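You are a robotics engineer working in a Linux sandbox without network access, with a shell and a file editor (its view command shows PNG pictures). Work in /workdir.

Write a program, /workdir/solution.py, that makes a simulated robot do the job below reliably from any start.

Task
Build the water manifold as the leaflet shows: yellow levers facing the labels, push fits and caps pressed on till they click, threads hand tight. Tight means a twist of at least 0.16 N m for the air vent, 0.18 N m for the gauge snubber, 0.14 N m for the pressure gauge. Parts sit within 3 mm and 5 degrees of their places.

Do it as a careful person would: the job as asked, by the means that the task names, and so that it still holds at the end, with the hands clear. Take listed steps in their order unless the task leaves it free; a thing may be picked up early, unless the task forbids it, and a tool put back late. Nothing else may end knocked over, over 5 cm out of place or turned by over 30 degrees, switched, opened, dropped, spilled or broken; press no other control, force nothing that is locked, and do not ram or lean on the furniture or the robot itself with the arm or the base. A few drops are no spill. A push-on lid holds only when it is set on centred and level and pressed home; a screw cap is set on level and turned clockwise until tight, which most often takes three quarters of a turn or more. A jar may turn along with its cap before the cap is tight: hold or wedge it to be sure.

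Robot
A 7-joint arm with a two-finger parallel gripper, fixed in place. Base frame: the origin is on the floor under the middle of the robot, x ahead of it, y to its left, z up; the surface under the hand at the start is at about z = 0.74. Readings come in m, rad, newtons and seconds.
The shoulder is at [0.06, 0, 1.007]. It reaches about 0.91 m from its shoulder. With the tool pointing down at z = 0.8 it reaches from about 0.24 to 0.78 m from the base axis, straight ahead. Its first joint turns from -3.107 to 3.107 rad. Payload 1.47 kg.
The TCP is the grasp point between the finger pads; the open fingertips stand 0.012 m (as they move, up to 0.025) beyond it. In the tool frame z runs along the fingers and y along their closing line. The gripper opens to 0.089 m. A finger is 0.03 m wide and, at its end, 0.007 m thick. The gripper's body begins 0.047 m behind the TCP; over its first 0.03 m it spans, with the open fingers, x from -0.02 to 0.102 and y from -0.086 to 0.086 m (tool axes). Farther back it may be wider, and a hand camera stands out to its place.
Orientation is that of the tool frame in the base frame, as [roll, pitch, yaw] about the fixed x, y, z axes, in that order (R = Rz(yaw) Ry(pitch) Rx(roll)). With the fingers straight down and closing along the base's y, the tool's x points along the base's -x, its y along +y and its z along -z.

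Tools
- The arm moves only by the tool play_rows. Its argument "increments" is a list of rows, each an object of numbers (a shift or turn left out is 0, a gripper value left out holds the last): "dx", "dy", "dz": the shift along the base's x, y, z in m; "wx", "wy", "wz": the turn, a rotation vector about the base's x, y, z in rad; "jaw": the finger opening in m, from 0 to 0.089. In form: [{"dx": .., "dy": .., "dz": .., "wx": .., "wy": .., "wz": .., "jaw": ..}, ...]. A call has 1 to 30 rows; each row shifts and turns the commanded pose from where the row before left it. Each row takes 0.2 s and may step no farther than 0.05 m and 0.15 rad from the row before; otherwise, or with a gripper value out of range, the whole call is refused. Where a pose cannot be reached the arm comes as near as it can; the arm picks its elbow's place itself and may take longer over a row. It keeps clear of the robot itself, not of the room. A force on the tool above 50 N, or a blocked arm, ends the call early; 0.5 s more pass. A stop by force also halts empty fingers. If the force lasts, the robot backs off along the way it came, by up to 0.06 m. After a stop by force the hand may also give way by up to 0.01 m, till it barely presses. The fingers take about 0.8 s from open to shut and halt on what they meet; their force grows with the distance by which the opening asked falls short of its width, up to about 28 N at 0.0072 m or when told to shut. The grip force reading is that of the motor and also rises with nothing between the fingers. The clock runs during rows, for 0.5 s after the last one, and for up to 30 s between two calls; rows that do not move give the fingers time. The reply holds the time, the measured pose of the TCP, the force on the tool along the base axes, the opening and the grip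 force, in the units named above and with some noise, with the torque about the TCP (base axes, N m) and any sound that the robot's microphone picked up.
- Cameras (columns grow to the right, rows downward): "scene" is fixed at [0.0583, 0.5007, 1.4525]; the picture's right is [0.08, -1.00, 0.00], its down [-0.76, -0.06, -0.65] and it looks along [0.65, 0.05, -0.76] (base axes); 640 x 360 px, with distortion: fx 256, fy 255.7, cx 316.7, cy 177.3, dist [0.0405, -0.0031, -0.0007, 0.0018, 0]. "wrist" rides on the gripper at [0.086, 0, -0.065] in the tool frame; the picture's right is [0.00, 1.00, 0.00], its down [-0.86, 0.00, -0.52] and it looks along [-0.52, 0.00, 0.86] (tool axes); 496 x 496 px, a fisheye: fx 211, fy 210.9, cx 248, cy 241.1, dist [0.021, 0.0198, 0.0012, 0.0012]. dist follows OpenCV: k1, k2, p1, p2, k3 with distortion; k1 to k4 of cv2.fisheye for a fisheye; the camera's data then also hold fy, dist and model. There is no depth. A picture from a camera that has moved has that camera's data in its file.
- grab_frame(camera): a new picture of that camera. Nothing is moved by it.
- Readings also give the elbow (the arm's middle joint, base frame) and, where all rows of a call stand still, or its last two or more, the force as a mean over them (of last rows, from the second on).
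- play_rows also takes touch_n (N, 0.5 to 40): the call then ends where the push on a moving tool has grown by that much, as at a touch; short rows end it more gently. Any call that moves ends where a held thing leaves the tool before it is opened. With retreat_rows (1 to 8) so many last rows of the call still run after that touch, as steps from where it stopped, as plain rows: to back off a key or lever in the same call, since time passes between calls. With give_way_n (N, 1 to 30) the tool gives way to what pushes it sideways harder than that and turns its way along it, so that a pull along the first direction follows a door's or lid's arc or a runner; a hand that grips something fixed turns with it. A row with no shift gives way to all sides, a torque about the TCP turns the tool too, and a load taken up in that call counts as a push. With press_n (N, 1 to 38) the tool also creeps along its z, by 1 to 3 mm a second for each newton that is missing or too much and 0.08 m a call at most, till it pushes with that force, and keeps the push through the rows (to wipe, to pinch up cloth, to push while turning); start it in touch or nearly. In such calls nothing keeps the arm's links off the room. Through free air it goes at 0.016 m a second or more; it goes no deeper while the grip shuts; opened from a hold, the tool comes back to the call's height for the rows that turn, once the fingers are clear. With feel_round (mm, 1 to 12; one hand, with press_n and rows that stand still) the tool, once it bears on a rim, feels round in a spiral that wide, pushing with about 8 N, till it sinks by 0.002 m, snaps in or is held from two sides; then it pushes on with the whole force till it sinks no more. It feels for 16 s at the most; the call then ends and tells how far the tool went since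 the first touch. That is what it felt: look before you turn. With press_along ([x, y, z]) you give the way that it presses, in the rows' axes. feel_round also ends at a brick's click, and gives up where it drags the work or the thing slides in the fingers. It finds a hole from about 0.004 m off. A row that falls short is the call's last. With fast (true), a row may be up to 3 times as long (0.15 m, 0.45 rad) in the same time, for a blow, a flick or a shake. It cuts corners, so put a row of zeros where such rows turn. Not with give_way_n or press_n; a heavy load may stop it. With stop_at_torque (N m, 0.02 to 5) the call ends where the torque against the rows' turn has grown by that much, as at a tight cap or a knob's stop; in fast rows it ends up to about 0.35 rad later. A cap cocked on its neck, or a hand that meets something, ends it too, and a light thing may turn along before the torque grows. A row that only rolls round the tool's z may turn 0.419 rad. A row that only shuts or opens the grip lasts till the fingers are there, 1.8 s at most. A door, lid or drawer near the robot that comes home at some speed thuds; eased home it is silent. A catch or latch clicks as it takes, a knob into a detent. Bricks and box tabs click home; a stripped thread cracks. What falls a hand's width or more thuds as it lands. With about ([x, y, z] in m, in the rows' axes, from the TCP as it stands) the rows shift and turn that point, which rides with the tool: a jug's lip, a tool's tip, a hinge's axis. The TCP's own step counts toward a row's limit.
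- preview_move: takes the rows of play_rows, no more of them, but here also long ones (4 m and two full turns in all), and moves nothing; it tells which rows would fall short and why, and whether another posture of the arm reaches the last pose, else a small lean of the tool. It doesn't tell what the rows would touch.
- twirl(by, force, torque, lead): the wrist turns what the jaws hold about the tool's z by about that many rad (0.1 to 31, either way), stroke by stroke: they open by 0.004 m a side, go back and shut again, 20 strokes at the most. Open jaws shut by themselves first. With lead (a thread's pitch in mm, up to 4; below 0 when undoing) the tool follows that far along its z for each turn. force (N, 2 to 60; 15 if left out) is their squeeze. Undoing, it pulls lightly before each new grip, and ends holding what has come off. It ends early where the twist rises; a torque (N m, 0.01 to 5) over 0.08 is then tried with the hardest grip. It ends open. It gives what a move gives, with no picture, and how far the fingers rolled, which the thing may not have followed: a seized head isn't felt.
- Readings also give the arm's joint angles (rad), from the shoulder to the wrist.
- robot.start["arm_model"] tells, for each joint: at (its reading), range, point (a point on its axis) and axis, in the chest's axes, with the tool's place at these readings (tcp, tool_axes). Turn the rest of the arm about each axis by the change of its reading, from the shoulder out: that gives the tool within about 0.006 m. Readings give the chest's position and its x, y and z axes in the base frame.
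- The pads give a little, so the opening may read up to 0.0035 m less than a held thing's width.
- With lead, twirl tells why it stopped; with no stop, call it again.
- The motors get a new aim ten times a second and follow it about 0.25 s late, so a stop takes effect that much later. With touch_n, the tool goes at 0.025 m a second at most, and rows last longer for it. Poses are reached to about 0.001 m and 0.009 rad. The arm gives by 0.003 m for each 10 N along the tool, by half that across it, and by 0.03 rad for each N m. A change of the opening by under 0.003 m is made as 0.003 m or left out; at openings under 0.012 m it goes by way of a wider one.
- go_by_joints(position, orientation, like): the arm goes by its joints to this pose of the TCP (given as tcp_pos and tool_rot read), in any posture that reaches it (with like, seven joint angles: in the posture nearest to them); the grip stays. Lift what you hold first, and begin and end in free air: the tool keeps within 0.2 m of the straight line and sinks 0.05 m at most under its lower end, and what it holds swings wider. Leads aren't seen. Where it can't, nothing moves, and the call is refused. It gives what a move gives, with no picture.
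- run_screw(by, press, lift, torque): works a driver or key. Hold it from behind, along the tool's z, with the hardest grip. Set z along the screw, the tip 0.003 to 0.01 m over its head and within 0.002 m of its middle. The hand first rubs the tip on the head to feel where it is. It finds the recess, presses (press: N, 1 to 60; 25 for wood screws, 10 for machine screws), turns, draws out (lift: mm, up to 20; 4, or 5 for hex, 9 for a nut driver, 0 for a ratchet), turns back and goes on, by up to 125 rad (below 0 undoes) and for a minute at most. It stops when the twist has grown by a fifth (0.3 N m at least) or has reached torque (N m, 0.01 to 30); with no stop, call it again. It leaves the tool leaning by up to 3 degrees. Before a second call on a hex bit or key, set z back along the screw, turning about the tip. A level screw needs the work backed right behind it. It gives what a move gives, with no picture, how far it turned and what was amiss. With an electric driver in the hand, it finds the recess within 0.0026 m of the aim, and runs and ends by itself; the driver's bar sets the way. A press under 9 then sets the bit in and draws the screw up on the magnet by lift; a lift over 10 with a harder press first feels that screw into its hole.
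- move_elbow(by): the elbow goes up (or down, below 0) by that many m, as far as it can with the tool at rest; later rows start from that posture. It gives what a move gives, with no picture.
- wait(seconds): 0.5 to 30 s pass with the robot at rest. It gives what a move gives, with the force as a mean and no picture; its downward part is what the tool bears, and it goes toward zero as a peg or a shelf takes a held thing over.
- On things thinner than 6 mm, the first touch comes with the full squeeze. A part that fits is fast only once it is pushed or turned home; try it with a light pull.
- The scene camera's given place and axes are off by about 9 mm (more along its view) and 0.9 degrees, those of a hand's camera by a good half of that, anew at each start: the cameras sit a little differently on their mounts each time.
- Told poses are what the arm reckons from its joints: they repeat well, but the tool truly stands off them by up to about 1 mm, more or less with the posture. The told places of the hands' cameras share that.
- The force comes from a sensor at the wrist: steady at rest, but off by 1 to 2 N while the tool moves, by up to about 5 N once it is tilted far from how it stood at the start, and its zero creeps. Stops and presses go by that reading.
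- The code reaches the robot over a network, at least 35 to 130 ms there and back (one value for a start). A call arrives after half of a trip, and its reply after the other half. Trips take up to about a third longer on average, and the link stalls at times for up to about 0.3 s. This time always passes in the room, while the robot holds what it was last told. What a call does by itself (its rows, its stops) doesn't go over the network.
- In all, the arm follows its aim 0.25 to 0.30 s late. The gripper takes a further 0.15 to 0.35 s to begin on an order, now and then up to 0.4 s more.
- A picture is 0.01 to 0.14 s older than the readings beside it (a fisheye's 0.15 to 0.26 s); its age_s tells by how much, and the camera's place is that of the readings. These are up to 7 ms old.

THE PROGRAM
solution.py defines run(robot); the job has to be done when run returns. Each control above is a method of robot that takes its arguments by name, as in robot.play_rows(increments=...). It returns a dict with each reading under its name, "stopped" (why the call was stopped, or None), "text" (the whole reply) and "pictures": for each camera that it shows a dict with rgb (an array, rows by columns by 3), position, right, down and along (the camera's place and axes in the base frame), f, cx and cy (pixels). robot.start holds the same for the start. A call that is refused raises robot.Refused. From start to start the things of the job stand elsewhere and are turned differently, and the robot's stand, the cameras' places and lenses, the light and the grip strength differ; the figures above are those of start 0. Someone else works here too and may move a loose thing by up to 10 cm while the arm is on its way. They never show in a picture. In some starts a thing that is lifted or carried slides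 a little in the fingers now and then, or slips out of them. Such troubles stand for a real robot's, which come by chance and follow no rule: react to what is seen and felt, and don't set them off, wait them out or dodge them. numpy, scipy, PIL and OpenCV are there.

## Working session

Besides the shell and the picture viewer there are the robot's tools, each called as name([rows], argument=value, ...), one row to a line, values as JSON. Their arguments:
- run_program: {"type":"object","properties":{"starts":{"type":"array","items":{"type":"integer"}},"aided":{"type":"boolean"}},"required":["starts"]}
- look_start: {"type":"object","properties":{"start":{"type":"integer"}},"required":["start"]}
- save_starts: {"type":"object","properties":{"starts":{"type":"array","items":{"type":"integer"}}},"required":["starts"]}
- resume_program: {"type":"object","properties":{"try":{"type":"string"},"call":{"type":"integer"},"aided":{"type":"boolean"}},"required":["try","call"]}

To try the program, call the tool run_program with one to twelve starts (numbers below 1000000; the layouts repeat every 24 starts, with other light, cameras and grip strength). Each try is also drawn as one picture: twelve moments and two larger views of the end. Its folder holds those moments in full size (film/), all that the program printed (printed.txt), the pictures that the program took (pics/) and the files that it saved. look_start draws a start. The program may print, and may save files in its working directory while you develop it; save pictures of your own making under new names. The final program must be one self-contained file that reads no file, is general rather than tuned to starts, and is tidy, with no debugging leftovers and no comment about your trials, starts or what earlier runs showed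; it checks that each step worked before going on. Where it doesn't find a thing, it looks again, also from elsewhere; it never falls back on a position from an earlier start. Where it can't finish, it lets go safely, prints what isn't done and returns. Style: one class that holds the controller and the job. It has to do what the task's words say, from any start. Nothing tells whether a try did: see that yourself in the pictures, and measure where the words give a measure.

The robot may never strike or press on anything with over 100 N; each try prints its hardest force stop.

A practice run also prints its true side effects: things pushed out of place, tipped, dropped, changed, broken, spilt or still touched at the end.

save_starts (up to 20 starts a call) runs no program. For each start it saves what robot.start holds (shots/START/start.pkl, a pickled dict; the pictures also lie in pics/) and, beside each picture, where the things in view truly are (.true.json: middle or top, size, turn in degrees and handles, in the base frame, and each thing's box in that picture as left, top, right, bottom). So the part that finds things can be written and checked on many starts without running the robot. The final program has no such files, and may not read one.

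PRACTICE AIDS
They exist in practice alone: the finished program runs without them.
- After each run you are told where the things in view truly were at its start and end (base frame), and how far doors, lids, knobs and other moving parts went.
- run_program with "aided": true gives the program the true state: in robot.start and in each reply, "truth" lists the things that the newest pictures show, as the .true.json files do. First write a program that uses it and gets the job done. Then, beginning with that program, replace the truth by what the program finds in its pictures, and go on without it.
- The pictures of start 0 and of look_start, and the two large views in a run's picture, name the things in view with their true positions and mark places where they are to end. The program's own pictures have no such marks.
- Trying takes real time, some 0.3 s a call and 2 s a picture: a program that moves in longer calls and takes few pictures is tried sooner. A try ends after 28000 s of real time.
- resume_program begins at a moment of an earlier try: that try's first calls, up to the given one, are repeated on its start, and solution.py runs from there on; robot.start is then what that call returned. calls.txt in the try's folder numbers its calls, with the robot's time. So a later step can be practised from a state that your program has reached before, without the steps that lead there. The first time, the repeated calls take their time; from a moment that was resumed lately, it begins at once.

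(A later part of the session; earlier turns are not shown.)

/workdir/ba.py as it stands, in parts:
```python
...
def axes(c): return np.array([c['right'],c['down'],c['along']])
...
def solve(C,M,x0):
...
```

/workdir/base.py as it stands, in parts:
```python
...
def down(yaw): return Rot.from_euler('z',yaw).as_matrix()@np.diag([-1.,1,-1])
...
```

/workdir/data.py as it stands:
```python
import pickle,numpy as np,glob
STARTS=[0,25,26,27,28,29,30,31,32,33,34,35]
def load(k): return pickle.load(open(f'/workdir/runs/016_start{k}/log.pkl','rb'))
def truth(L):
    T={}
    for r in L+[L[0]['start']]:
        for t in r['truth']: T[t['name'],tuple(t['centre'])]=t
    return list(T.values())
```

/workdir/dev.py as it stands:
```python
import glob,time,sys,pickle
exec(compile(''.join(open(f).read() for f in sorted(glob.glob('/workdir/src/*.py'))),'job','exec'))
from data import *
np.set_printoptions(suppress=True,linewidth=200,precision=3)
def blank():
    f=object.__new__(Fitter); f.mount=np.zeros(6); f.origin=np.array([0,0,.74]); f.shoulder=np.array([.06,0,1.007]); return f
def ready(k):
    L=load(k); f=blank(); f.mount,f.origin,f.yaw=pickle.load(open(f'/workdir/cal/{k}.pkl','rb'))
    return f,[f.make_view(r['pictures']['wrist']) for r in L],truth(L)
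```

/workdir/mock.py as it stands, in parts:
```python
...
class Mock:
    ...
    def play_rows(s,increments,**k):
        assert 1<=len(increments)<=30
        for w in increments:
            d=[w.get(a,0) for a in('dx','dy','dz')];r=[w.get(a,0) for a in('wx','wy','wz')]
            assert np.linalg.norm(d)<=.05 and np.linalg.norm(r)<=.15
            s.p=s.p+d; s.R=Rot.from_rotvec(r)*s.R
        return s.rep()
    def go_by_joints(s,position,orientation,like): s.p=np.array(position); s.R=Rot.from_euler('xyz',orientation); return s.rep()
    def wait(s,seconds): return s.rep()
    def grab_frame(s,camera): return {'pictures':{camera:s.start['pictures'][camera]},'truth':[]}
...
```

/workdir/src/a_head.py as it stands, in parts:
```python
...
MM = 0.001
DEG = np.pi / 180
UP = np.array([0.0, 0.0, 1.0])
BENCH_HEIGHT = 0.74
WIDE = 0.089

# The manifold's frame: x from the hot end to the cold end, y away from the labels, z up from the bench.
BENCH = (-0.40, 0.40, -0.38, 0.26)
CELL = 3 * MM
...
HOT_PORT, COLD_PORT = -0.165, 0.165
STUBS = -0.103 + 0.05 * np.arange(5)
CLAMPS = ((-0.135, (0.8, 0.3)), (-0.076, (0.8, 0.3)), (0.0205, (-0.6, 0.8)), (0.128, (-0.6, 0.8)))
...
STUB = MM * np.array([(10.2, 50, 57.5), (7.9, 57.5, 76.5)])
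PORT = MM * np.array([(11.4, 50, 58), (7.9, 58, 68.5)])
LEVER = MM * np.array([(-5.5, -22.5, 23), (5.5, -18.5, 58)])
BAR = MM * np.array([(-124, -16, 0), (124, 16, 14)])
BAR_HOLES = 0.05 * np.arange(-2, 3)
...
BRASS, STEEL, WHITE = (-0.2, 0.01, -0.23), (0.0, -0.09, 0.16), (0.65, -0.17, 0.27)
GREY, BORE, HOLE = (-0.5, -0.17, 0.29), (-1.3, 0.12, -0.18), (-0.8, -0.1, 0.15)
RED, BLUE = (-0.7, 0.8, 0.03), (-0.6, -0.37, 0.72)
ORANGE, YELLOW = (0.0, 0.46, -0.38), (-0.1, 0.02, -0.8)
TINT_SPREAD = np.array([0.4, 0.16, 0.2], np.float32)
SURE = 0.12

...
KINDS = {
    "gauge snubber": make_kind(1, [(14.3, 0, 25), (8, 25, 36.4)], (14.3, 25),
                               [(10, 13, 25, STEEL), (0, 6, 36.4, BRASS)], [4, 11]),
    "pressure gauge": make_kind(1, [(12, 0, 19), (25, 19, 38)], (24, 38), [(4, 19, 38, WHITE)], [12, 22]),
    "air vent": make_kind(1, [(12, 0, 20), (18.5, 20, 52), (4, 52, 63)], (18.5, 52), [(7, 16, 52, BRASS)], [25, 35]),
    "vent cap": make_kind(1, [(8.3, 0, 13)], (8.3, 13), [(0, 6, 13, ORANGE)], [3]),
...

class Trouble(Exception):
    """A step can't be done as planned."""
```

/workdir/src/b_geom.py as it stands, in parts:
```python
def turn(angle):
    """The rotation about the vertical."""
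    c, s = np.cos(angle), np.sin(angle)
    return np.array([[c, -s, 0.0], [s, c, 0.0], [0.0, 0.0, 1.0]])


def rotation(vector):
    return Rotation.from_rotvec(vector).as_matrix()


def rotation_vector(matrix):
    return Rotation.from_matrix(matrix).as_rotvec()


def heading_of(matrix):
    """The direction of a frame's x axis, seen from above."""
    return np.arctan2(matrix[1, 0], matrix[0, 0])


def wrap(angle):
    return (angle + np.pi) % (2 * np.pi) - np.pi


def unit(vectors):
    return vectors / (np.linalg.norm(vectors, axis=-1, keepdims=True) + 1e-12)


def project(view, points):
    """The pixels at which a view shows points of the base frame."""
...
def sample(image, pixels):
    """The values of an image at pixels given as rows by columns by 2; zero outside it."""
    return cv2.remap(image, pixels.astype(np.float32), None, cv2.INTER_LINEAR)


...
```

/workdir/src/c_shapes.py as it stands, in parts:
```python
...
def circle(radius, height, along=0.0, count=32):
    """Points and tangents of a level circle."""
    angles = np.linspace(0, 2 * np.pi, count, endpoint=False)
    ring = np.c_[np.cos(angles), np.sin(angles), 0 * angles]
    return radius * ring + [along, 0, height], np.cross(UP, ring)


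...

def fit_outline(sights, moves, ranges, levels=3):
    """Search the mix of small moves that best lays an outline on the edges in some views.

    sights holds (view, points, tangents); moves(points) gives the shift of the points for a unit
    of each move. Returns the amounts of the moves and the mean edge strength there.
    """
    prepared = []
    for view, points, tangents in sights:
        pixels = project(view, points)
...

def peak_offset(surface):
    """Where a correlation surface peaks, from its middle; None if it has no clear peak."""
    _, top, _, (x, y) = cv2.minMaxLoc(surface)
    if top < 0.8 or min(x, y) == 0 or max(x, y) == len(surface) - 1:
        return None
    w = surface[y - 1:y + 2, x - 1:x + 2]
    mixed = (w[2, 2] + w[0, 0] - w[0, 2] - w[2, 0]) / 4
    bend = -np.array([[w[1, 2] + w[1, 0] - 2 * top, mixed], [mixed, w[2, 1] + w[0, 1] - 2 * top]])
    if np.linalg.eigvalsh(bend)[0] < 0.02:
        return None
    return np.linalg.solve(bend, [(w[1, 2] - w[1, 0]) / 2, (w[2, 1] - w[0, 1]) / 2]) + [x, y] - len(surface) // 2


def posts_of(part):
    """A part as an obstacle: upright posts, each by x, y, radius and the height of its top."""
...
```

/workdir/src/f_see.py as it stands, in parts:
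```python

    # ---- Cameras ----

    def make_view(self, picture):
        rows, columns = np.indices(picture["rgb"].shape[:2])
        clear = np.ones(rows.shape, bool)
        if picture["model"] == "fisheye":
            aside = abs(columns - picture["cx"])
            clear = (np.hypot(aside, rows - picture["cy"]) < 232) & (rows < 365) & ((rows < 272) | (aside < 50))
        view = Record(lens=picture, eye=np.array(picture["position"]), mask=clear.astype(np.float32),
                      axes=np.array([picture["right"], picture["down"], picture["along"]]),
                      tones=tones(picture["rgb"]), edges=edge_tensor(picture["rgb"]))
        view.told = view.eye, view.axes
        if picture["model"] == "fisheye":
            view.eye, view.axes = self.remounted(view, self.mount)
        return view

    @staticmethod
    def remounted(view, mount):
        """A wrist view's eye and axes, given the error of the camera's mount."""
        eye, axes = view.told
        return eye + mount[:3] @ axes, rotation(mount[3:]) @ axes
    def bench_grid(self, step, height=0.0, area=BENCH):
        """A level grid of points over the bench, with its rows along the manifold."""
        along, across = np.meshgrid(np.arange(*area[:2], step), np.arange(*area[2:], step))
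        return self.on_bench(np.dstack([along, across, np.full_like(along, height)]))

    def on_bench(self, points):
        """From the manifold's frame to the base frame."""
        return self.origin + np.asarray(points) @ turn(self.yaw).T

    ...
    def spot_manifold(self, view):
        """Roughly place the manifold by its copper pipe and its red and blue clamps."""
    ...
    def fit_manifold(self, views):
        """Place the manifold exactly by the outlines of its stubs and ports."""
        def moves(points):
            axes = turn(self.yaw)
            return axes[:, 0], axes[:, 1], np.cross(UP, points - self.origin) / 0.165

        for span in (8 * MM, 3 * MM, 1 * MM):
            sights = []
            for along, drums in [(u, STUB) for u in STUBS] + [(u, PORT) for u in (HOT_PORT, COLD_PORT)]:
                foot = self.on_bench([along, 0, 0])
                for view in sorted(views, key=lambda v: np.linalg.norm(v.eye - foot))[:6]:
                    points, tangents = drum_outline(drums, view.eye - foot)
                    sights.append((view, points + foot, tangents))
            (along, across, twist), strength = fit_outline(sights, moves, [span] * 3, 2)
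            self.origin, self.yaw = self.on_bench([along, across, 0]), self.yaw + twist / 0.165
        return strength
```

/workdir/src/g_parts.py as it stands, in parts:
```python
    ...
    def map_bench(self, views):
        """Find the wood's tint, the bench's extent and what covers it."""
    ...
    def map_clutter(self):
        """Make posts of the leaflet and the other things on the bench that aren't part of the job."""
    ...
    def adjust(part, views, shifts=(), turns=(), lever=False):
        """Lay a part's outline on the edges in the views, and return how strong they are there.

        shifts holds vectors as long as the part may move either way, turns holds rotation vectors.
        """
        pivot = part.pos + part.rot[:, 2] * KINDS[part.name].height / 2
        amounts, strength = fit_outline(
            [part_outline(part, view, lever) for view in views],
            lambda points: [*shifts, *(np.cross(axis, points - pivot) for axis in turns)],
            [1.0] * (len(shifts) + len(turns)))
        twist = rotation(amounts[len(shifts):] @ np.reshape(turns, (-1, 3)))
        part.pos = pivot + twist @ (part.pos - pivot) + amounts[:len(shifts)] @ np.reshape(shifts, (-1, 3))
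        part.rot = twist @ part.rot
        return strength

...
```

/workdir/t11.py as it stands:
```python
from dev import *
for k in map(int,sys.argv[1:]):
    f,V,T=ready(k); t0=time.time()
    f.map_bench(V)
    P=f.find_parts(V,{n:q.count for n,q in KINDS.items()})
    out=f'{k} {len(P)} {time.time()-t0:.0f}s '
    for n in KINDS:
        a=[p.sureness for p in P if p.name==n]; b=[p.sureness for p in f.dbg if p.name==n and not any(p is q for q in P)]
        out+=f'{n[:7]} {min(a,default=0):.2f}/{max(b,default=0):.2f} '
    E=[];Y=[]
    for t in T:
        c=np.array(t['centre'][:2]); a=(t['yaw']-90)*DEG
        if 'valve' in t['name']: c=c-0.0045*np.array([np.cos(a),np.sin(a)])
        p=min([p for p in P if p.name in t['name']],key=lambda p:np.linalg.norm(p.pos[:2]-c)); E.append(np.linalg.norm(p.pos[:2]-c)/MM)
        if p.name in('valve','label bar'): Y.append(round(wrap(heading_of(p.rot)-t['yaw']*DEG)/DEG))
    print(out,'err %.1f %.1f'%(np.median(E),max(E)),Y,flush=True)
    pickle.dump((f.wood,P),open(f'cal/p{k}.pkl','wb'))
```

View /workdir/v/a.png

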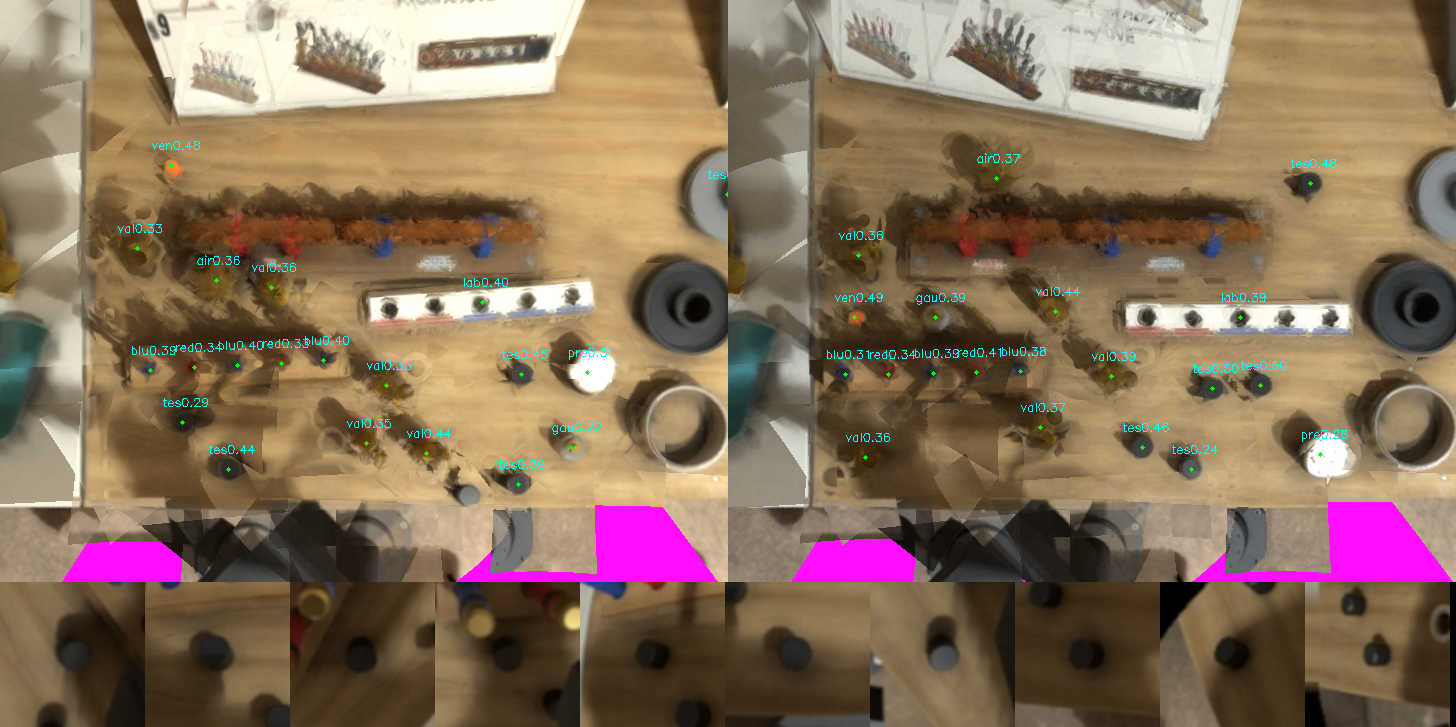

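```bash
cd /workdir; python3 - <<'E'
s=open('/workdir/src/c_shapes.py').read()
a=s.index('def fit_outline'); b=s.index('def peak_offset')
s=s[:a]+'''def fit_outline(sights, moves, levels=3):
    """Search the mix of small moves that best lays an outline on the edges in some views.

    sights holds (view, points, tangents); moves(points) gives the points' greatest shift by each move.
    Returns the share of each move, and by how much the edges there run along the outline rather than across.
    """
    def strength(trials, turned=False):
        total = 0.0
        for view, pixels, slopes, (x, y) in prepared:
            weights = np.float32([x * x, x * y, y * y] if turned else [y * y, -x * y, x * x])
            tensor = sample(view.edges, pixels + np.tensordot(trials, slopes, 1))
            slope = np.sqrt(np.maximum(np.einsum("tpk,kp->tp", tensor, weights), 0))
            total = total + (slope / (slope + 0.15)).sum(1)
        return total / sum(len(pixels) for _, pixels, _, _ in prepared)

    prepared, span, best = [], 1.0, np.zeros(len(moves(np.zeros((1, 3)))))
    for view, points, tangents in sights:
        pixels = project(view, points)
        clear = sample(view.mask, pixels[None])[0] > 0.99 if len(points) else []
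        if np.any(clear):
            points, tangents, pixels = points[clear], tangents[clear], pixels[clear]
            slopes = [(project(view, points + 0.1 * move) - pixels) / 0.1 for move in moves(points)]
            prepared.append((view, pixels, np.array(slopes), unit(project(view, points + 1e-5 * tangents) - pixels).T))
    if not prepared:
        return best, 0.0
    count = {1: 25, 2: 17, 3: 11}.get(len(best), 7)
    for _ in range(levels):
        trials = best + span * np.array(list(itertools.product(np.linspace(-1, 1, count), repeat=len(best))))
        best, span = trials[strength(trials).argmax()], span * 2.5 / (count - 1)
    return best, float((strength(best[None]) - strength(best[None], turned=True))[0])


'''+s[b:]
open('/workdir/src/c_shapes.py','w').write(s)
s=open('/workdir/src/g_parts.py').read()
s=s.replace(''' for axis in turns)],
            [1.0] * (len(shifts) + len(turns)))''',''' for axis in turns)])''')
open('/workdir/src/g_parts.py','w').write(s)
s=open('/workdir/src/f_see.py').read()
s=s.replace("return axes[:, 0], axes[:, 1], np.cross(UP, points - self.origin) / 0.165","return span * axes[:, 0], span * axes[:, 1], span * np.cross(UP, points - self.origin) / COLD_PORT")
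s=s.replace('''            (along, across, twist), strength = fit_outline(sights, moves, [span] * 3, 2)
            self.origin, self.yaw = self.on_bench([along, across, 0]), self.yaw + twist / 0.165
''','''            shares, strength = fit_outline(sights, moves, 2)
            along, across, twist = span * shares
            self.origin, self.yaw = self.on_bench([along, across, 0]), self.yaw + twist / COLD_PORT
''')
open('/workdir/src/f_see.py','w').write(s)
s=open('/workdir/src/a_head.py').read()
s=s.replace("[0.4, 0.16, 0.2]","[0.65, 0.16, 0.2]").replace("SURE = 0.12","SURE = 0.06").replace("GREY, BORE, HOLE = (-0.5,","GREY, BORE, HOLE = (-0.4,")
open('/workdir/src/a_head.py','w').write(s)
s=open('/workdir/src/b_geom.py').read()
s=s.replace("/ -2.5","/ -1.6")
open('/workdir/src/b_geom.py','w').write(s)
E
(python3 t11.py 0 25 26 27 28 29 > /tmp/o1 2>&1 & python3 t11.py 30 31 32 33 34 35 >/tmp/o2 2>&1; wait; cat /tmp/o1 /tmp/o2)
python3 - <<'E'
from dev import *
f,V,T=ready(0); print(f.fit_manifold(V),f.origin)
def views(S): return [f.make_view(pickle.load(open(f'runs/{a:03d}_start0/log.pkl','rb'))[i]['pictures']['wrist']) for a,i in S]
for n,u,z,S in (('gauge snubber',.165,.057,[(11,0)]),('pressure gauge',.165,.087,[(11,2),(14,8),(14,9),(14,7),(13,9),(13,7)]),('air vent',-.165,.059,[(11,4),(12,0),(12,1)]),('vent cap',-.165,.113,[(12,3),(12,4),(12,5),(13,1),(13,0)]),('valve',-.103,.058,[(13,1),(13,3),(13,2)]),('blue riser',-.003,.098,[(14,8),(14,9),(14,5)])):
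    p=Record(name=n,pos=f.on_bench([u,0,z]),rot=np.eye(3)); W=views(S)
    for k in range(2): st=f.adjust(p,W,np.diag([.003,.003,.006]))
    print(n,st,(p.pos-f.origin)@turn(f.yaw)*1e3)
E
```

```text
0 20 22s gauge s 0.20/0.07 pressur 0.31/0.05 air ven 0.21/0.04 vent ca 0.29/0.04 valve 0.21/0.01 red ris 0.16/0.01 blue ri 0.13/0.01 label b 0.35/0.23 test ca 0.31/0.08  err 1.3 1.8 [0, 0, -1, -1, 1, 1]
25 20 21s gauge s 0.20/0.05 pressur 0.24/0.04 air ven 0.17/0.05 vent ca 0.20/0.02 valve 0.20/0.02 red ris 0.14/0.02 blue ri 0.14/0.02 label b 0.32/0.23 test ca 0.24/0.08  err 0.8 1.0 [0, -1, 0, 0, 0, 0]
26 20 23s gauge s 0.19/0.06 pressur 0.28/0.05 air ven 0.21/0.05 vent ca 0.31/0.03 valve 0.24/0.02 red ris 0.08/0.04 blue ri 0.15/0.01 label b 0.34/0.24 test ca 0.24/0.08  err 1.2 2.2 [0, 1, 0, 1, -2, 0]
27 20 22s gauge s 0.15/0.05 pressur 0.27/0.06 air ven 0.21/0.05 vent ca 0.30/0.03 valve 0.21/0.03 red ris 0.15/0.03 blue ri 0.16/0.01 label b 0.32/0.21 test ca 0.15/0.08  err 0.5 0.9 [0, 1, 0, 0, 0, 1]
28 20 21s gauge s 0.20/0.05 pressur 0.30/0.06 air ven 0.19/0.04 vent ca 0.30/0.02 valve 0.20/0.02 red ris 0.17/0.04 blue ri 0.15/0.01 label b 0.35/0.25 test ca 0.23/0.06  err 1.3 1.9 [0, 0, 0, -1, 0, -1]
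29 20 18s gauge s 0.17/0.04 pressur 0.28/0.07 air ven 0.22/0.04 vent ca 0.22/0.03 valve 0.13/0.01 red ris 0.17/0.03 blue ri 0.18/0.01 label b 0.33/0.24 test ca 0.20/0.06  err 1.4 2.1 [0, 0, 1, 0, 1, 0]
30 20 22s gauge s 0.18/0.05 pressur 0.33/0.06 air ven 0.18/0.05 vent ca 0.28/0.02 valve 0.18/0.02 red ris 0.18/0.03 blue ri 0.12/0.02 label b 0.34/0.23 test ca 0.25/0.09  err 1.1 1.9 [0, 0, -1, 0, 1, -1]
31 20 20s gauge s 0.13/0.04 pressur 0.30/0.07 air ven 0.19/0.05 vent ca 0.29/0.03 valve 0.27/0.01 red ris 0.16/0.01 blue ri 0.18/0.02 label b 0.32/0.22 test ca 0.21/0.07  err 0.8 1.3 [0, 0, -1, 3, -1, -2]
32 20 23s gauge s 0.19/0.08 pressur 0.30/0.04 air ven 0.21/0.05 vent ca 0.29/0.03 valve 0.18/0.01 red ris 0.19/0.04 blue ri 0.17/0.02 label b 0.34/0.23 test ca 0.28/0.07  err 1.3 2.0 [0, 0, -1, 1, 2, 1]
33 20 23s gauge s 0.17/0.05 pressur 0.32/0.06 air ven 0.18/0.06 vent ca 0.30/0.03 valve 0.13/0.01 red ris 0.15/0.02 blue ri 0.17/0.01 label b 0.35/0.25 test ca 0.19/0.08  err 0.7 1.5 [0, 0, 1, 2, 0, 2]
34 20 22s gauge s 0.19/0.05 pressur 0.31/0.07 air ven 0.18/0.05 vent ca 0.23/0.04 valve 0.19/0.01 red ris 0.18/0.03 blue ri 0.18/0.02 label b 0.32/0.25 test ca 0.27/0.09  err 0.4 1.0 [0, 1, -1, -3, 0, -1]
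35 20 18s gauge s 0.16/0.05 pressur 0.32/0.05 air ven 0.21/0.05 vent ca 0.30/0.03 valve 0.22/0.02 red ris 0.09/0.03 blue ri 0.17/0.01 label b 0.35/0.24 test ca 0.30/0.08  err 0.6 1.6 [0, 1, -1, 3, -1, 0]
0.18090921640396118 [0.625 0.443 0.741]
gauge snubber 0.310154527425766 [165.397   0.345  59.775]
pressure gauge 0.3135122060775757 [164.445  -2.148  81.975]
air vent 0.1706172525882721 [-164.682    0.531   60.425]
vent cap 0.42485493421554565 [-164.469   -0.477  113.075]
valve 0.2643081545829773 [-102.126    0.929   58.9  ]
blue riser 0.21683040261268616 [ -1.993   0.425 102.725]
```

```bash
cd /workdir; python3 - <<'E'
s=open('/workdir/src/a_head.py').read()
s=s.replace('''

class Trouble''','''

def make_seat(name, along, entry, home, twist=0.0):
    """Where a part goes: the heights of its foot on entering and when home, and the twist that a thread needs."""
    return Record(name=name, along=along, entry=MM * entry, home=MM * home, twist=twist)


# The leaflet's steps, in order.
SEATS = [
    make_seat("gauge snubber", COLD_PORT, 68.5, 58, 0.18),
    make_seat("pressure gauge", COLD_PORT, 94.5, 84, 0.14),
    make_seat("air vent", HOT_PORT, 68.5, 59, 0.16),
    make_seat("vent cap", HOT_PORT, 122, 113),
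    *(make_seat("valve", along, 76.5, 58) for along in STUBS),
    *(make_seat("red riser", along, 118, 98) for along in STUBS[:2]),
    *(make_seat("blue riser", along, 118, 98) for along in STUBS[2:]),
    make_seat("label bar", STUBS[2], 200, 118),
    *(make_seat("test cap", along, 200, 187) for along in STUBS),
]

# The survey's views: the camera's place in the manifold's frame, and the hand's heading in degrees.
SURVEY = [(-0.25, 0.05, 0.27, 30), (-0.13, 0.04, 0.25, -25), (-0.03, 0.0, 0.24, 30), (0.09, 0.03, 0.25, -30),
          (0.21, 0.02, 0.26, 0), (0.27, -0.12, 0.26, -50), (0.24, -0.26, 0.25, -80), (0.12, -0.15, 0.25, 0),
          (0.09, -0.26, 0.25, 85), (0.0, -0.14, 0.25, 55), (-0.05, -0.26, 0.25, -85), (-0.14, -0.14, 0.26, -20),
          (-0.17, -0.26, 0.26, 85), (-0.29, -0.22, 0.26, 60), (-0.26, -0.09, 0.26, 0)]

# The hand's leans, each with what it costs in millimetres of room when grips are compared.
LEANS = ((25 * DEG, 0.0), (12 * DEG, 1.5), (0.0, 2.5), (38 * DEG, 3.0))
HEADINGS = np.arange(0, 360, 7.5) * DEG
SLACK = 10 * MM
PUSH = 33.0


class Trouble''')
open('/workdir/src/a_head.py','w').write(s)
E
cat > src/c_tool.py <<'E'


def hand(heading, lean):
    """The tool's rotation: the camera's side faces the heading, and the fingers lean that way."""
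    return rotation(np.multiply.outer(heading, UP)) @ rotation([0, -lean, 0]) @ np.diag([1.0, -1.0, -1.0])


def hand_heading(rot):
    return np.arctan2(rot[..., 0, 1], -rot[..., 1, 1])


def fingertip(gap):
    """How far the fingers reach beyond the TCP."""
    return MM * np.interp(gap / MM, [0, 25, 40, 60, 89], [24.5, 25.4, 24.3, 21.2, 12.3])


@functools.cache
def hand_points(narrow, wide):
    """Points on the hand's underside and flanks, in the tool frame, as the fingers move between two gaps."""
    inner, outer, tip = narrow / 2 / MM, wide / 2 / MM, fingertip(narrow) / MM
    links = 50 + 0.8 * outer
    boxes = [(-15, 15, inner, outer + 7, tip - 18, tip, 5), (-15, 15, inner, outer + 13, -15, tip - 18, 6),
             (-15, 15, outer + 13, outer + 22, -25, -15, 8), (-18, 18, outer + 22, (outer + 22 + links) / 2, -45, -34, 10),
             (-20, 33, 0, links, -80, -45, 12), (-53, -20, 0, 45, -115, -80, 15), (33, 68, 0, 18, -95, -72, 15),
             (68, 108, 0, 20, -95, -55, 12), (-45, 45, 0, 45, -260, -130, 22)]
    points = []
    for *limits, step in boxes:
        x, y, z = np.meshgrid(*(np.linspace(low, high, int(np.ceil((high - low) / step)) + 1)
                                for low, high in zip(limits[::2], limits[1::2])))
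        shell = (z == z.max()) | (x == x.min()) | (x == x.max())
        points += [np.c_[x[shell], side * y[shell], z[shell]] for side in (-1, 1)]
    return MM * np.vstack(points)


def part_points(name):
    """Points round a part's lower edges, in its own frame."""
    if name == "label bar":
        return np.array([(x, y, 0) for x in np.linspace(*BAR[:, 0], 21) for y in BAR[:, 1]])
    points = [circle(radius, low, count=12)[0] for radius, low, _ in KINDS[name].drums]
    return np.vstack(points + [LEVER[0] * [(1, 1, 1), (-1, 1, 1)]] * (name == "valve"))


def clearance(points, posts, enough=0.02):
    """For each set of points, how near it gets to the posts on coming straight down."""
    room = np.full(len(points), enough)
    posts = posts[((posts[:, :2] + posts[:, 2:3] + enough > points[..., :2].min((0, 1)))
                   & (posts[:, :2] - posts[:, 2:3] - enough < points[..., :2].max((0, 1)))).all(1)]
    x, y, z = np.float32(np.moveaxis(points[:, np.argsort(points[..., 2].min(0))], -1, 0))
    for post_x, post_y, radius, top in np.float32(posts):
        n = np.searchsorted(z.min(0), top + enough)
        aside = np.sqrt((x[:, :n] - post_x) ** 2 + (y[:, :n] - post_y) ** 2) - radius
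        room = np.minimum(room, np.maximum(aside, z[:, :n] - top).min(1, initial=enough))
    return room


def lift_needed(points, posts, margin=0.018):
    """How far some points have to rise to pass over the posts."""
    near = np.linalg.norm(points[:, None, :2] - posts[:, :2], axis=2) < posts[:, 2] + margin
    return (posts[:, 3] + margin - points[:, 2:])[near].max(initial=-1.0)


def grip_offset(name, lean, grip):
    """A part's foot in the tool frame, when the fingers end at the height grip above it."""
    tip = fingertip(KINDS[name].width)
    height = grip + tip * np.cos(lean) + 14.5 * MM * np.sin(lean)
    return np.array([(tip - 12 * MM) * np.sin(lean), 0, -height]) @ hand(0.0, lean)
E
cat > src/d_class.py <<'E'


class Fitter:
    """The controller and the job."""

    def __init__(self, robot):
        self.robot, self.reply = robot, robot.start
        self.pos, self.rot = self.measured()
        self.jaw, self.tare, self.clicked = WIDE, np.zeros(3), False
        model, chest = robot.start["arm_model"], np.array(robot.start["chest position"])
        self.arm = Record(at=np.array(model["at"]), points=chest + model["point"], axes=unit(np.array(model["axis"])),
                          tcp=chest + model["tcp"], rot=np.transpose(model["tool_axes"]),
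                          limits=np.array(model["range"]) + [0.1, -0.1])
        self.arm.limits[3] = 0.2, 2.45
        self.shoulder = self.arm.points[1]
        self.mount = np.zeros(6)
        self.origin, self.yaw = np.array([0.0, 0.0, BENCH_HEIGHT]), 0.0
        self.wood, self.chart = 0.0, None
        self.fixtures = np.array([[0.0, 0.0, 2.0, BENCH_HEIGHT + 0.11]])
        self.clutter = np.zeros((0, 4))
        self.loose, self.fitted, self.held = [], [], None
E
cat > src/e_move.py <<'E'

    # ---- Moving ----

    def measured(self):
        return np.array(self.reply["tcp_pos"]), Rotation.from_euler("xyz", self.reply["tool_rot"]).as_matrix()

    def load(self):
        """The force on the tool since it was last tared."""
        return np.array(self.reply["ft_force"]) - self.tare

    def note(self, reply):
        self.reply = reply
        self.clicked |= any(line.startswith("heard") and ("snap" in line or "click" in line)
                            for line in reply["text"].splitlines())
        if self.held and self.jaw == 0 and reply["finger_gap"] < KINDS[self.held.part.name].width - 5 * MM:
            name, self.held = self.held.part.name, None
            raise Lost(f"the {name} isn't between the fingers")

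    def play(self, steps, jaw=None, **options):
        """Run through steps, each a pose or a finger gap; return whether a touch or a twist ended them."""
        for first in range(0, len(steps), 30):
            rows, start = [], self.pos
            for step in steps[first:first + 30]:
                if np.isscalar(step):
                    rows.append({"jaw": float(step)})
                    continue
                shift, twist = np.round(step[0] - self.pos, 4), np.round(rotation_vector(step[1] @ self.rot.T), 4)
                self.pos, self.rot = self.pos + shift, rotation(twist) @ self.rot
                rows.append(dict(zip(("dx", "dy", "dz", "wx", "wy", "wz"), map(float, [*shift, *twist]))))
            if jaw is not None and first == 0:
                rows[0]["jaw"] = float(jaw)
            self.jaw = [self.jaw, *(row["jaw"] for row in rows if "jaw" in row)][-1]
            self.reply = self.robot.play_rows(increments=rows, **options)
            text, (pos, rot) = self.reply["text"], self.measured()
            if self.reply["stopped"] and "row's line" in text:
                way = unit(self.pos - start)
                self.pos = start + way * (way @ (pos - start))
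            elif self.reply["stopped"] or "press_n" in options or "now the measured" in text or "short" in text:
                self.pos, self.rot = pos, rot
            self.note(self.reply)
            if self.reply["stopped"] and not options:
                raise Trouble(f"the arm was stopped: {self.reply['stopped']}")
            if self.reply["stopped"]:
                return True
        return False

    def line(self, pos, rot=None, step=0.04):
        """The poses on the straight way from the commanded pose to another."""
        twist = np.zeros(3) if rot is None else rotation_vector(rot @ self.rot.T)
        count = int(max(np.linalg.norm(pos - self.pos) / step, np.linalg.norm(twist) / 0.13)) + 1
        return [(self.pos + share * (pos - self.pos), rotation(share * twist) @ self.rot)
                for share in np.arange(1, count + 1) / count]

    def shift(self, by, **options):
        return self.play(self.line(self.pos + by), **options)

    def arc(self, centre, angle, sink=0.0, step=0.12):
        """The poses that swing the hand about an upright axis."""
        count = int(abs(angle) / step) + 1
        return [(centre + turn(share * angle) @ (self.pos - centre) - share * sink * UP, turn(share * angle) @ self.rot)
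                for share in np.arange(1, count + 1) / count]

    def settle(self, pos, offset=np.zeros(3)):
        """Bring a point of the tool exactly over a place."""
        for _ in range(4):
            tcp, rot = self.measured()
            error = (pos - tcp - rot @ offset) * [1, 1, 0]
            if np.linalg.norm(error) < 0.45 * MM:
                break
            self.shift(error)

    def postures(self, pos, rot):
        """Joint angles with the elbow up for tool poses, and whether each pose is in easy reach."""
        arm, azimuth = self.arm, self.polar(pos)[1]
        angles = np.tile([0, 0.3, 0, 1.5, 0, 1.2, 0], (len(pos), 1))
        angles[:, 0], angles[:, 6] = azimuth, wrap(azimuth - hand_heading(rot))
        for _ in range(20):
            frame, origin, points, axes = np.eye(3)[None], np.zeros((len(pos), 3)), [], []
            for point, axis, angle in zip(arm.points, arm.axes, (angles - arm.at).T):
                points.append(origin + frame @ point)
                frame = frame @ rotation(np.outer(angle, axis))
                origin = points[-1] - frame @ point
                axes.append(frame @ axis)
            tcp, axes = origin + frame @ arm.tcp, np.array(axes)
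            error = np.c_[pos - tcp, 0.3 * rotation_vector(rot @ (frame @ arm.rot).transpose(0, 2, 1))]
            slopes = np.dstack([np.cross(axes, tcp - np.array(points)), 0.3 * axes]).transpose(1, 0, 2)
            slopes[:, 2] = 0
            change = slopes @ np.linalg.solve(slopes.transpose(0, 2, 1) @ slopes + 3e-4 * np.eye(6), error[..., None])
            angles = np.clip(angles + np.clip(change[..., 0], -0.4, 0.4), *arm.limits.T)
        return angles, (np.linalg.norm(error, axis=1) < 0.5 * MM) & (self.polar(pos)[0] > 0.2)

    def polar(self, pos):
        """The distance and direction of places from the shoulder, seen from above."""
        x, y, _ = (pos - self.shoulder).T
        return np.hypot(x, y), np.arctan2(y, x)

    def obstacles(self, *others):
        """The posts of all that stands on the bench, leaving out some parts."""
        parts = [part for part in self.loose + self.fitted if not any(part is other for other in others)]
        return np.vstack([self.fixtures, self.clutter, *map(posts_of, parts)])

    def clear_height(self, pos, rot, jaw):
        """The lowest height of the TCP at which the hand, and what it holds, passes over everything."""
        if self.held:
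            width = KINDS[self.held.part.name].width
            points = np.vstack([hand_points(width, width),
                                self.held.offset + part_points(self.held.part.name) @ self.held.twist.T])
        else:
            points = hand_points(jaw, jaw)
        points = pos + points @ rot.T
        return pos[2] + max(lift_needed(points, self.obstacles()), self.origin[2] + 0.035 - points[:, 2].min())

    def route(self, pos, rot, jaw, hub=None):
        """Poses that rise, swing over the obstacles and come down at a goal, if need be by way of a hub's radius."""
        def describe(pos, rot):
            radius, azimuth = self.polar(pos)
            heading = hand_heading(rot)
            return np.r_[radius, azimuth, wrap(heading - azimuth), rotation_vector(turn(-heading) @ rot @ hand(0.0, 0.0).T)]

        def pose(radius, azimuth, heading, *tilt):
            return (self.shoulder + radius * turn(azimuth)[:, 0],
                    turn(azimuth + heading) @ rotation(np.array(tilt)) @ hand(0.0, 0.0))

        stops = [describe(self.pos, self.rot), describe(pos, rot)]
        stops[1:1] = [np.r_[hub, stop[1:]] for stop in stops if hub]
        poses = []
        for start, end in itertools.pairwise(stops):
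            change = end - start
            count = int(max(np.hypot(change[0], change[1] * max(start[0], end[0])) / 0.036,
                            np.linalg.norm([change[1] + change[2], *change[3:]]) / 0.135)) + 1
            poses += [pose(*(start + change * k / count)) for k in range(bool(poses), count + 1)]
        needed = np.array([self.clear_height(*pose, jaw) for pose in poses])
        needed = np.max([needed, np.r_[needed[1:], pos[2]], np.r_[self.pos[2], needed[:-1]]], 0)
        heights = np.minimum(np.maximum.accumulate(needed), np.maximum.accumulate(needed[::-1])[::-1])
        order = np.arange(len(poses))
        heights = (heights - 0.03 * abs(order[:, None] - order)).max(1)

        def upright(pos, rot, start, end):
            return [(np.r_[pos[:2], z], rot) for z in np.linspace(start, end, int(abs(end - start) / 0.04) + 2)[1:]]

        return (upright(self.pos, self.rot, self.pos[2], heights[0])
                + [(np.r_[place[:2], z], way) for (place, way), z in zip(poses, heights)]
                + [(np.r_[pos[:2], heights[-1]], rot)] + upright(pos, rot, heights[-1], pos[2]))

    def travel(self, pos, rot, jaw=None):
        """Go to a pose over all obstacles; the fingers take a new gap once they are up."""
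        for hub in (None, 0.5):
            poses = self.route(pos, rot, self.jaw if jaw is None else max(jaw, self.jaw), hub)
            angles, reached = self.postures(*map(np.array, zip(*poses)))
            if reached[np.argmax(reached):].all():
                break
        if jaw is not None and jaw != self.jaw:
            risen = next(k for k, (a, b) in enumerate(itertools.pairwise(poses)) if b[0][2] < a[0][2] + 1e-6)
            if poses[risen][0][2] > self.pos[2] + 2 * MM:
                self.play(poses[:risen + 1])
            poses = poses[risen + 1:]
        self.play(poses, jaw)
        for _ in range(2):
            tcp, tool = self.measured()
            if np.linalg.norm(tcp - pos) < 2 * MM and np.linalg.norm(rotation_vector(tool @ rot.T)) < 0.014:
                return
            self.pos, self.rot = tcp, tool
            self.play(self.line(pos, rot))
        if np.linalg.norm(self.measured()[0] - pos) > 4 * MM:
            raise Trouble("the arm doesn't get to its goal")

    def straighten(self):
        """Bring the arm back to its elbow-up posture if it has drifted from it."""
        if abs(self.reply["joint angles"][2]) > 0.6:
            azimuth = self.polar(self.pos)[1]
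            pos, rot = self.shoulder + 0.45 * turn(azimuth)[:, 0] + 0.05 * UP, hand(azimuth, 0.0)
            self.play(self.route(pos, rot, self.jaw))
            self.note(self.robot.go_by_joints(
                position=pos.tolist(), orientation=Rotation.from_matrix(rot).as_euler("xyz").tolist(),
                like=self.postures(pos[None], rot[None])[0][0].tolist()))
            self.pos, self.rot = pos, rot

    def ease(self):
        """Take the load off the tool."""
        self.play(self.line(*self.measured()))
        for _ in range(4):
            if np.linalg.norm(self.load()) < 4:
                break
            self.shift(MM * self.load() * [0.15, 0.15, 0.5])

    def let_go(self):
        width, self.held = self.reply["finger_gap"], None
        self.play([min(WIDE, width + SLACK)])
E
python3 - <<'E'
s=open('/workdir/src/a_head.py').read()
s+='''

class Lost(Trouble):
    """A part isn't where it was thought to be."""
'''
open('/workdir/src/a_head.py','w').write(s)
s=open('/workdir/src/f_see.py').read()
s=s.replace('''    # ---- Cameras ----
''','''
    # ---- Cameras ----

    def look(self):
        self.note(self.robot.wait(seconds=0.5))
        return self.make_view(self.robot.grab_frame(camera="wrist")["pictures"]["wrist"])

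    def look_from(self, along, across, height, heading):
        """Take a picture from about a place in the manifold's frame."""
        eye = self.on_bench([along, across, height])
        radius, azimuth = self.polar(eye)
        for share, lean in itertools.product((0, 0.15, 0.3, 0.6, 1), (28 * DEG, 38 * DEG, 15 * DEG, 0)):
            rot = hand(self.yaw + (90 + heading) * DEG, lean)
            pos = eye + share * (0.55 - radius) * turn(azimuth)[:, 0] - rot @ CAMERA
            pos[2] = max(pos[2], self.clear_height(pos, rot, WIDE))
            if self.postures(pos[None], rot[None])[1][0]:
                break
        self.travel(pos, rot, WIDE)
        return self.look()
''')
s+='''
    def find_manifold(self):
        """Find the manifold from above, first where the scene camera suggests, and return that view."""
        guesses = [self.spot_manifold(self.make_view(self.robot.start["pictures"]["scene"]))[1:]]
        guesses += [(self.shoulder[:2] + 0.6 * turn(azimuth)[:2, 0], azimuth - np.pi / 2)
                    for azimuth in np.array([45, 0, 90, -45, -90]) * DEG]
        for place, yaw in guesses:
            if place is not None:
                self.origin[:2], self.yaw = place, yaw
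                view = self.look_from(0, -0.08, 0.42, 0)
                score, place, yaw = self.spot_manifold(view)
                if score > 0.58:
                    self.origin[:2], self.yaw = place, yaw
                    return view
        raise Trouble("the manifold isn't to be seen")

    def manifold_posts(self):
        posts = [(x, 0, 14.5 * MM, 52 * MM) for x in np.linspace(-0.175, 0.175, 36)]
        posts += [(x, y, 7 * MM, 55 * MM) for x, _ in CLAMPS for y in MM * np.array([-11, 0, 11, 18])]
        posts += [(x, y, 8 * MM, 10 * MM) for x in np.linspace(-0.193, 0.193, 33) for y in (-0.031, 0.031)]
        posts += [(x, y, 8 * MM, 10 * MM) for x in (-0.193, 0.193) for y in (-0.016, 0, 0.016)]
        posts += [(x, 0, *STUB[1, ::2]) for x in STUBS] + [(x, 0, *PORT[1, ::2]) for x in (HOT_PORT, COLD_PORT)]
        posts = np.array(posts)
        x, y, top = self.on_bench(posts[:, [0, 1, 3]]).T
        return np.c_[x, y, posts[:, 2], top]

    def rack_posts(self):
        """The rack, by the row of risers that stand in it."""
        feet = np.array([part.pos[:2] for part in self.loose if "riser" in part.name])
        if len(feet) < 2:
            return np.zeros((0, 4))
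        middle = feet.mean(0)
        way = np.linalg.svd(feet - middle)[2][0]
        ends = (feet - middle) @ way
        return np.array([[*(middle + way * x + way[::-1] * [y, -y]), 9 * MM, self.origin[2] + 0.031]
                         for x in np.linspace(ends.min() - 0.018, ends.max() + 0.018, 22) for y in (-0.012, 0.012)])
'''
open('/workdir/src/f_see.py','w').write(s)
s=open('/workdir/src/a_head.py').read()
s=s.replace("WIDE = 0.089\n","WIDE = 0.089\nCAMERA = np.array([0.086, 0.0, -0.065])\n")
open('/workdir/src/a_head.py','w').write(s)
E
cat > src/h_plan.py <<'E'

    # ---- Planning ----

    def seated(self, seat):
        """A part as it stands when it is home."""
        return Record(name=seat.name, pos=self.on_bench([seat.along, 0, seat.home]), rot=turn(self.yaw))

    def room(self, part, posts, lean, grip, headings):
        """For each heading, the room that the hand has when it holds a part; below zero if it is out of reach."""
        width, rots = KINDS[part.name].width, hand(headings, lean)
        tcp = part.pos - rots @ grip_offset(part.name, lean, grip)
        if part.name == "valve":
            posts = np.vstack([posts, posts_of(part)[-3:]])
        room = clearance(tcp[:, None] + hand_points(width, width + SLACK) @ rots.transpose(0, 2, 1), posts)
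        if part.name == "label bar":
            room[abs(np.sin(headings - heading_of(part.rot))) > 0.01] = -1
        free = np.flatnonzero(room > 0)
        if len(free):
            reached = self.postures(np.vstack([tcp[free], tcp[free] + 0.07 * UP]), np.vstack([rots[free]] * 2))[1]
            room[free[~reached.reshape(2, -1).all(0)]] = -1
        return room

    def plan(self, part, goal, posts, sweep=False, content=9.0):
        """The best way to take a part to a goal, or None; with sweep there must be room to screw it on."""
        headings, best = heading_of(part.rot) + HEADINGS, None
        keyed = part.name in ("valve", "label bar")
        goal_headings = heading_of(goal.rot) + HEADINGS
        pick_cost, goal_cost = (abs(wrap(angles - self.polar(thing.pos)[1])) * weight
                                for angles, thing, weight in ((headings, part, 0.5), (goal_headings, goal, 1.0)))
        ways = [(lean, grip, cost + 1.2 * k) for lean, cost in LEANS for k, grip in enumerate(KINDS[part.name].grips)]
        for lean, grip, cost in sorted(ways, key=lambda way: way[2]):
            if best and best.score > content - cost - 1:
                break
            pick_room = np.minimum(self.room(part, posts, lean, grip, headings) / MM, content)
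            if pick_room.max() < TIGHT:
                continue
            goal_room = np.minimum(self.room(goal, posts, lean, grip, goal_headings) / MM, content)
            for strides, stride_cost in ((16, 0.0), (12, 1.0), (8, 3.0), (5, 6.0)) if sweep else ((0, 0.0),):
                stroke_room = np.min([np.roll(goal_room, k) for k in range(strides + 1)], 0)
                room = np.minimum(pick_room[:, None], stroke_room)
                scores = room - pick_cost[:, None] - np.roll(goal_cost, strides // 2) - cost - stride_cost
                scores[(room < TIGHT) | (keyed & ~np.eye(len(HEADINGS), dtype=bool))] = -np.inf
                i, j = np.unravel_index(scores.argmax(), scores.shape)
                if scores[i, j] > (best.score if best else -np.inf):
                    best = Record(part=part, lean=lean, grip=grip, heading=headings[i], goal_heading=goal_headings[j],
                                  stroke=strides * HEADINGS[1], room=room[i, j], score=scores[i, j])
        return best

    def plan_fit(self, part, seat, posts):
        if seat.name == "label bar":
            return self.plan_bar(part, seat, posts)
        return self.plan(part, self.seated(seat), posts, sweep=seat.twist > 0)

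    def plan_bar(self, bar, seat, posts):
        """The way to take the bar that needs the least roll to get it over the risers."""
        best, top = None, self.on_bench([seat.along, 0, seat.entry + 0.012])
        grip, headings = KINDS[bar.name].grips[0], heading_of(bar.rot) + np.array([0, np.pi])
        rooms = self.room(bar, posts, 0.0, grip, headings) / MM
        for side, roll in itertools.product((0, 1), np.arange(0, 10) * DEG):
            rot = rotation(roll * turn(self.yaw)[:, 0]) @ hand(self.yaw + side * np.pi, 0.0)
            score = min(rooms[side], 9.0) - roll / DEG
            if (rooms[side] >= TIGHT and (not best or score > best.score)
                    and self.postures((top - rot @ grip_offset(bar.name, 0.0, grip))[None], rot[None])[1][0]):
                best = Record(part=bar, lean=0.0, grip=grip, heading=headings[side], goal_heading=self.yaw + side * np.pi,
                              roll=roll, room=rooms[side], score=score)
        return best

    def free_spots(self, part):
        """Places on the bench with much room round them and in easy reach, the best first."""
        grid = self.bench_grid(CELL)[::4, ::4][self.chart.inland[::4, ::4] > 0.035]
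        posts = self.obstacles(part)
        length = BAR_HOLES * 1.08 if part.name == "label bar" else [0.0]
        gaps = np.min([np.linalg.norm(grid[:, None, :2] + along * turn(self.yaw)[:2, 0] - posts[:, :2], axis=2)
                       for along in length], 0) - posts[:, 2] - KINDS[part.name].width / 2
        room = (gaps - 0.4 * np.maximum(posts[:, 3] - self.origin[2] - 0.04, 0)).min(1)
        across = (grid - self.origin) @ turn(self.yaw)[:, 1]
        score = (np.minimum(room, 0.05) - 0.15 * np.maximum(abs(self.polar(grid)[0] - 0.5) - 0.08, 0)
                 - 0.4 * np.maximum(across + 0.13, 0) - 0.02 * np.linalg.norm(grid - part.pos, axis=1))
        score[gaps.min(1) < (0.006 if part.name == "label bar" else 0.014)] = -1
        spots = []
        while len(spots) < 8 and score.max() > -1:
            spots.append(grid[score.argmax()])
            score[np.linalg.norm(grid - spots[-1], axis=1) < 0.03] = -1
        return spots

    def plan_aside(self, part, seat):
        """A way to move a part to a free spot from which it can be fitted, and that spot; or None."""
        posts = self.obstacles(part)
        yaws = (0, 60, -60, 120, -120) if part.name == "valve" else (0,)
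        if all(self.room(part, posts, lean, grip, heading_of(part.rot) + HEADINGS).max() < TIGHT * MM
               for lean, _ in LEANS for grip in KINDS[part.name].grips):
            return None
        for pos, yaw in itertools.product(self.free_spots(part), yaws):
            spot = Record(name=part.name, pos=pos, rot=turn(self.yaw + yaw * DEG))
            way = self.plan(part, spot, posts)
            if way and self.plan_fit(spot, seat, self.obstacles_at(seat, part)):
                return way, spot
        return None

    def obstacles_at(self, seat, part):
        """The posts that will stand when it is a seat's turn, leaving out the part meant for it."""
        coming = SEATS[len(self.fitted):next(k for k, other in enumerate(SEATS) if other is seat)]
        used = [other for other in self.loose if other.name != seat.name and any(other.name == s.name for s in coming)]
        return np.vstack([self.obstacles(part, *used), *(posts_of(self.seated(other)) for other in coming)])
E
sed -i 's/^SLACK = 10 \* MM/SLACK = 10 * MM\nTIGHT = 2.0/' src/a_head.py
cat > t14.py <<'E'
from dev import *
class Rb: pass
def setup(k):
    f0,V,T=ready(k); rb=Rb(); rb.start=load(k)[0]['start']; f=Fitter(rb); f.mount,f.origin,f.yaw=f0.mount,f0.origin,f0.yaw
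    f.map_bench(V); _,f.loose=pickle.load(open(f'cal/p{k}.pkl','rb')); f.fixtures=np.vstack([f.manifold_posts(),f.rack_posts()]); f.map_clutter(); return f,V
if __name__=='__main__':
  for k in map(int,sys.argv[1:]):
    f,V=setup(k); t0=time.time(); out=f'{k} clutter {len(f.clutter)}: '
    for seat in SEATS:
        C=[p for p in f.loose if p.name==seat.name]
        W=[w for w in (f.plan_fit(p,seat,f.obstacles(p)) for p in C) if w]
        if W:
            w=max(W,key=lambda w:w.score); p=w.part
            out+=f"{seat.name[:2]}{w.room:.0f}/{w.lean/DEG:.0f}"+(f"s{w.stroke/DEG:.0f}" if seat.twist else '')+(f"r{w.roll/DEG:.0f}" if hasattr(w,'roll') else '')+' '
        else:
            p=C[0]; a=f.plan_aside(p,seat); out+=f"[{seat.name} {'aside' if a else 'STUCK'} {((p.pos-f.origin)@turn(f.yaw)*1e3)[:2].round()}] "
        f.loose=[q for q in f.loose if q is not p]; f.fitted.append(f.seated(seat))
    print(out,'%.0fs'%(time.time()-t0),flush=True)
E
(python3 t14.py 0 25 26 27 28 29 > /tmp/o1 2>&1 & python3 t14.py 30 31 32 33 34 35 >/tmp/o2 2>&1; wait; cat /tmp/o1 /tmp/o2)
```

```text
0 clutter 960: ga6/25s120 pr9/25s90 ai9/25s120 ve4/25 va8/25 va5/25 va4/25 va5/25 va5/12 re9/25 re9/25 bl9/25 bl9/25 bl9/25 [label bar STUCK [137. -90.]] te4/25 te4/25 te4/25 te4/25 te4/25  23s
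25 clutter 492: ga6/25s120 pr9/25s120 ai9/25s120 ve4/25 va8/25 va5/12 va5/12 va5/25 va5/25 re9/25 re9/25 bl9/25 bl9/25 bl9/25 [label bar STUCK [164. -89.]] te4/25 te4/25 te4/25 te4/25 te4/25  20s
26 clutter 851: ga6/25s90 pr9/25s90 ai9/25s120 ve4/25 va9/0 va6/25 va6/25 [valve STUCK [-192.  155.]] [valve aside [-295. -202.]] re9/25 re9/25 bl9/25 bl9/25 bl9/25 [label bar STUCK [137. -90.]] te4/25 te4/25 te4/25 te4/25 te4/25  24s
27 clutter 830: ga6/25s120 pr9/25s120 ai9/25s120 ve4/25 va8/25 va5/25 va5/25 va5/25 [valve aside [   3. -228.]] re9/25 re9/25 bl9/25 bl9/25 bl9/25 [label bar STUCK [131. -73.]] te4/25 te4/25 te4/25 te4/25 te4/25  21s
28 clutter 799: ga6/25s120 pr9/25s120 ai8/25s120 [vent cap STUCK [-12. -52.]] va8/25 va5/25 va5/25 va2/25 [valve STUCK [-161.   73.]] re9/25 re9/25 bl9/25 bl9/25 bl9/25 la11/0r6 te4/25 te4/25 te4/25 te4/25 te4/25  24s
29 clutter 880: ga6/25s120 pr9/25s120 ai9/25s120 ve4/25 va9/0 va5/12 va2/12 va3/12 va5/12 re9/25 re9/25 bl9/25 bl9/25 bl9/25 [label bar STUCK [163. -74.]] te4/25 te4/25 te4/25 te4/25 te4/25  24s
30 clutter 1083: ga6/25s120 pr9/25s120 ai9/25s120 ve4/25 va8/12 va5/12 va5/12 va3/25 [valve aside [-208. -280.]] re9/25 re9/25 bl9/25 bl9/25 bl9/25 [label bar STUCK [156. -73.]] te4/25 te4/25 te4/25 te4/25 te4/25  28s
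31 clutter 921: ga6/25s120 pr9/25s120 ai9/25s120 ve4/25 va8/25 va5/25 va5/0 [valve aside [   2. -286.]] [valve STUCK [-150. -201.]] re9/25 re9/25 bl9/25 bl9/25 bl9/25 [label bar STUCK [149. -75.]] te4/25 te4/25 te4/25 te4/25 [test cap STUCK [-87. -52.]]  24s
32 clutter 618: ga6/25s120 pr9/25s120 ai9/25s120 ve4/25 va8/25 va5/12 va2/38 va2/38 va5/12 re9/25 re9/25 bl9/25 bl9/25 bl9/25 [label bar aside [149. -90.]] te4/25 te4/25 te4/25 te4/25 te4/25  22s
33 clutter 760: ga6/25s120 pr9/25s120 ai9/25s120 ve4/25 va8/25 va5/12 va5/25 [valve STUCK [   3. -238.]] [valve STUCK [-124. -232.]] re9/25 re9/25 bl9/25 bl9/25 bl9/25 la6/0r0 te4/25 te4/25 te4/25 te4/25 te4/25  18s
34 clutter 1158: ga6/25s120 pr9/25s120 ai9/25s120 [vent cap STUCK [ -87. -223.]] va8/25 va5/12 va5/12 va5/12 va5/12 re9/25 re9/25 bl9/25 bl9/25 bl9/25 [label bar STUCK [171. -81.]] te4/25 te4/25 te4/25 te4/25 te4/25  29s
35 clutter 964: ga6/25s120 pr9/25s120 ai8/25s120 ve4/25 va8/25 va5/12 va5/12 va2/25 va2/25 re9/25 re9/25 bl9/25 bl9/25 bl9/25 [label bar STUCK [137. -90.]] te4/25 te4/25 te4/25 te4/25 te4/25  22s
```

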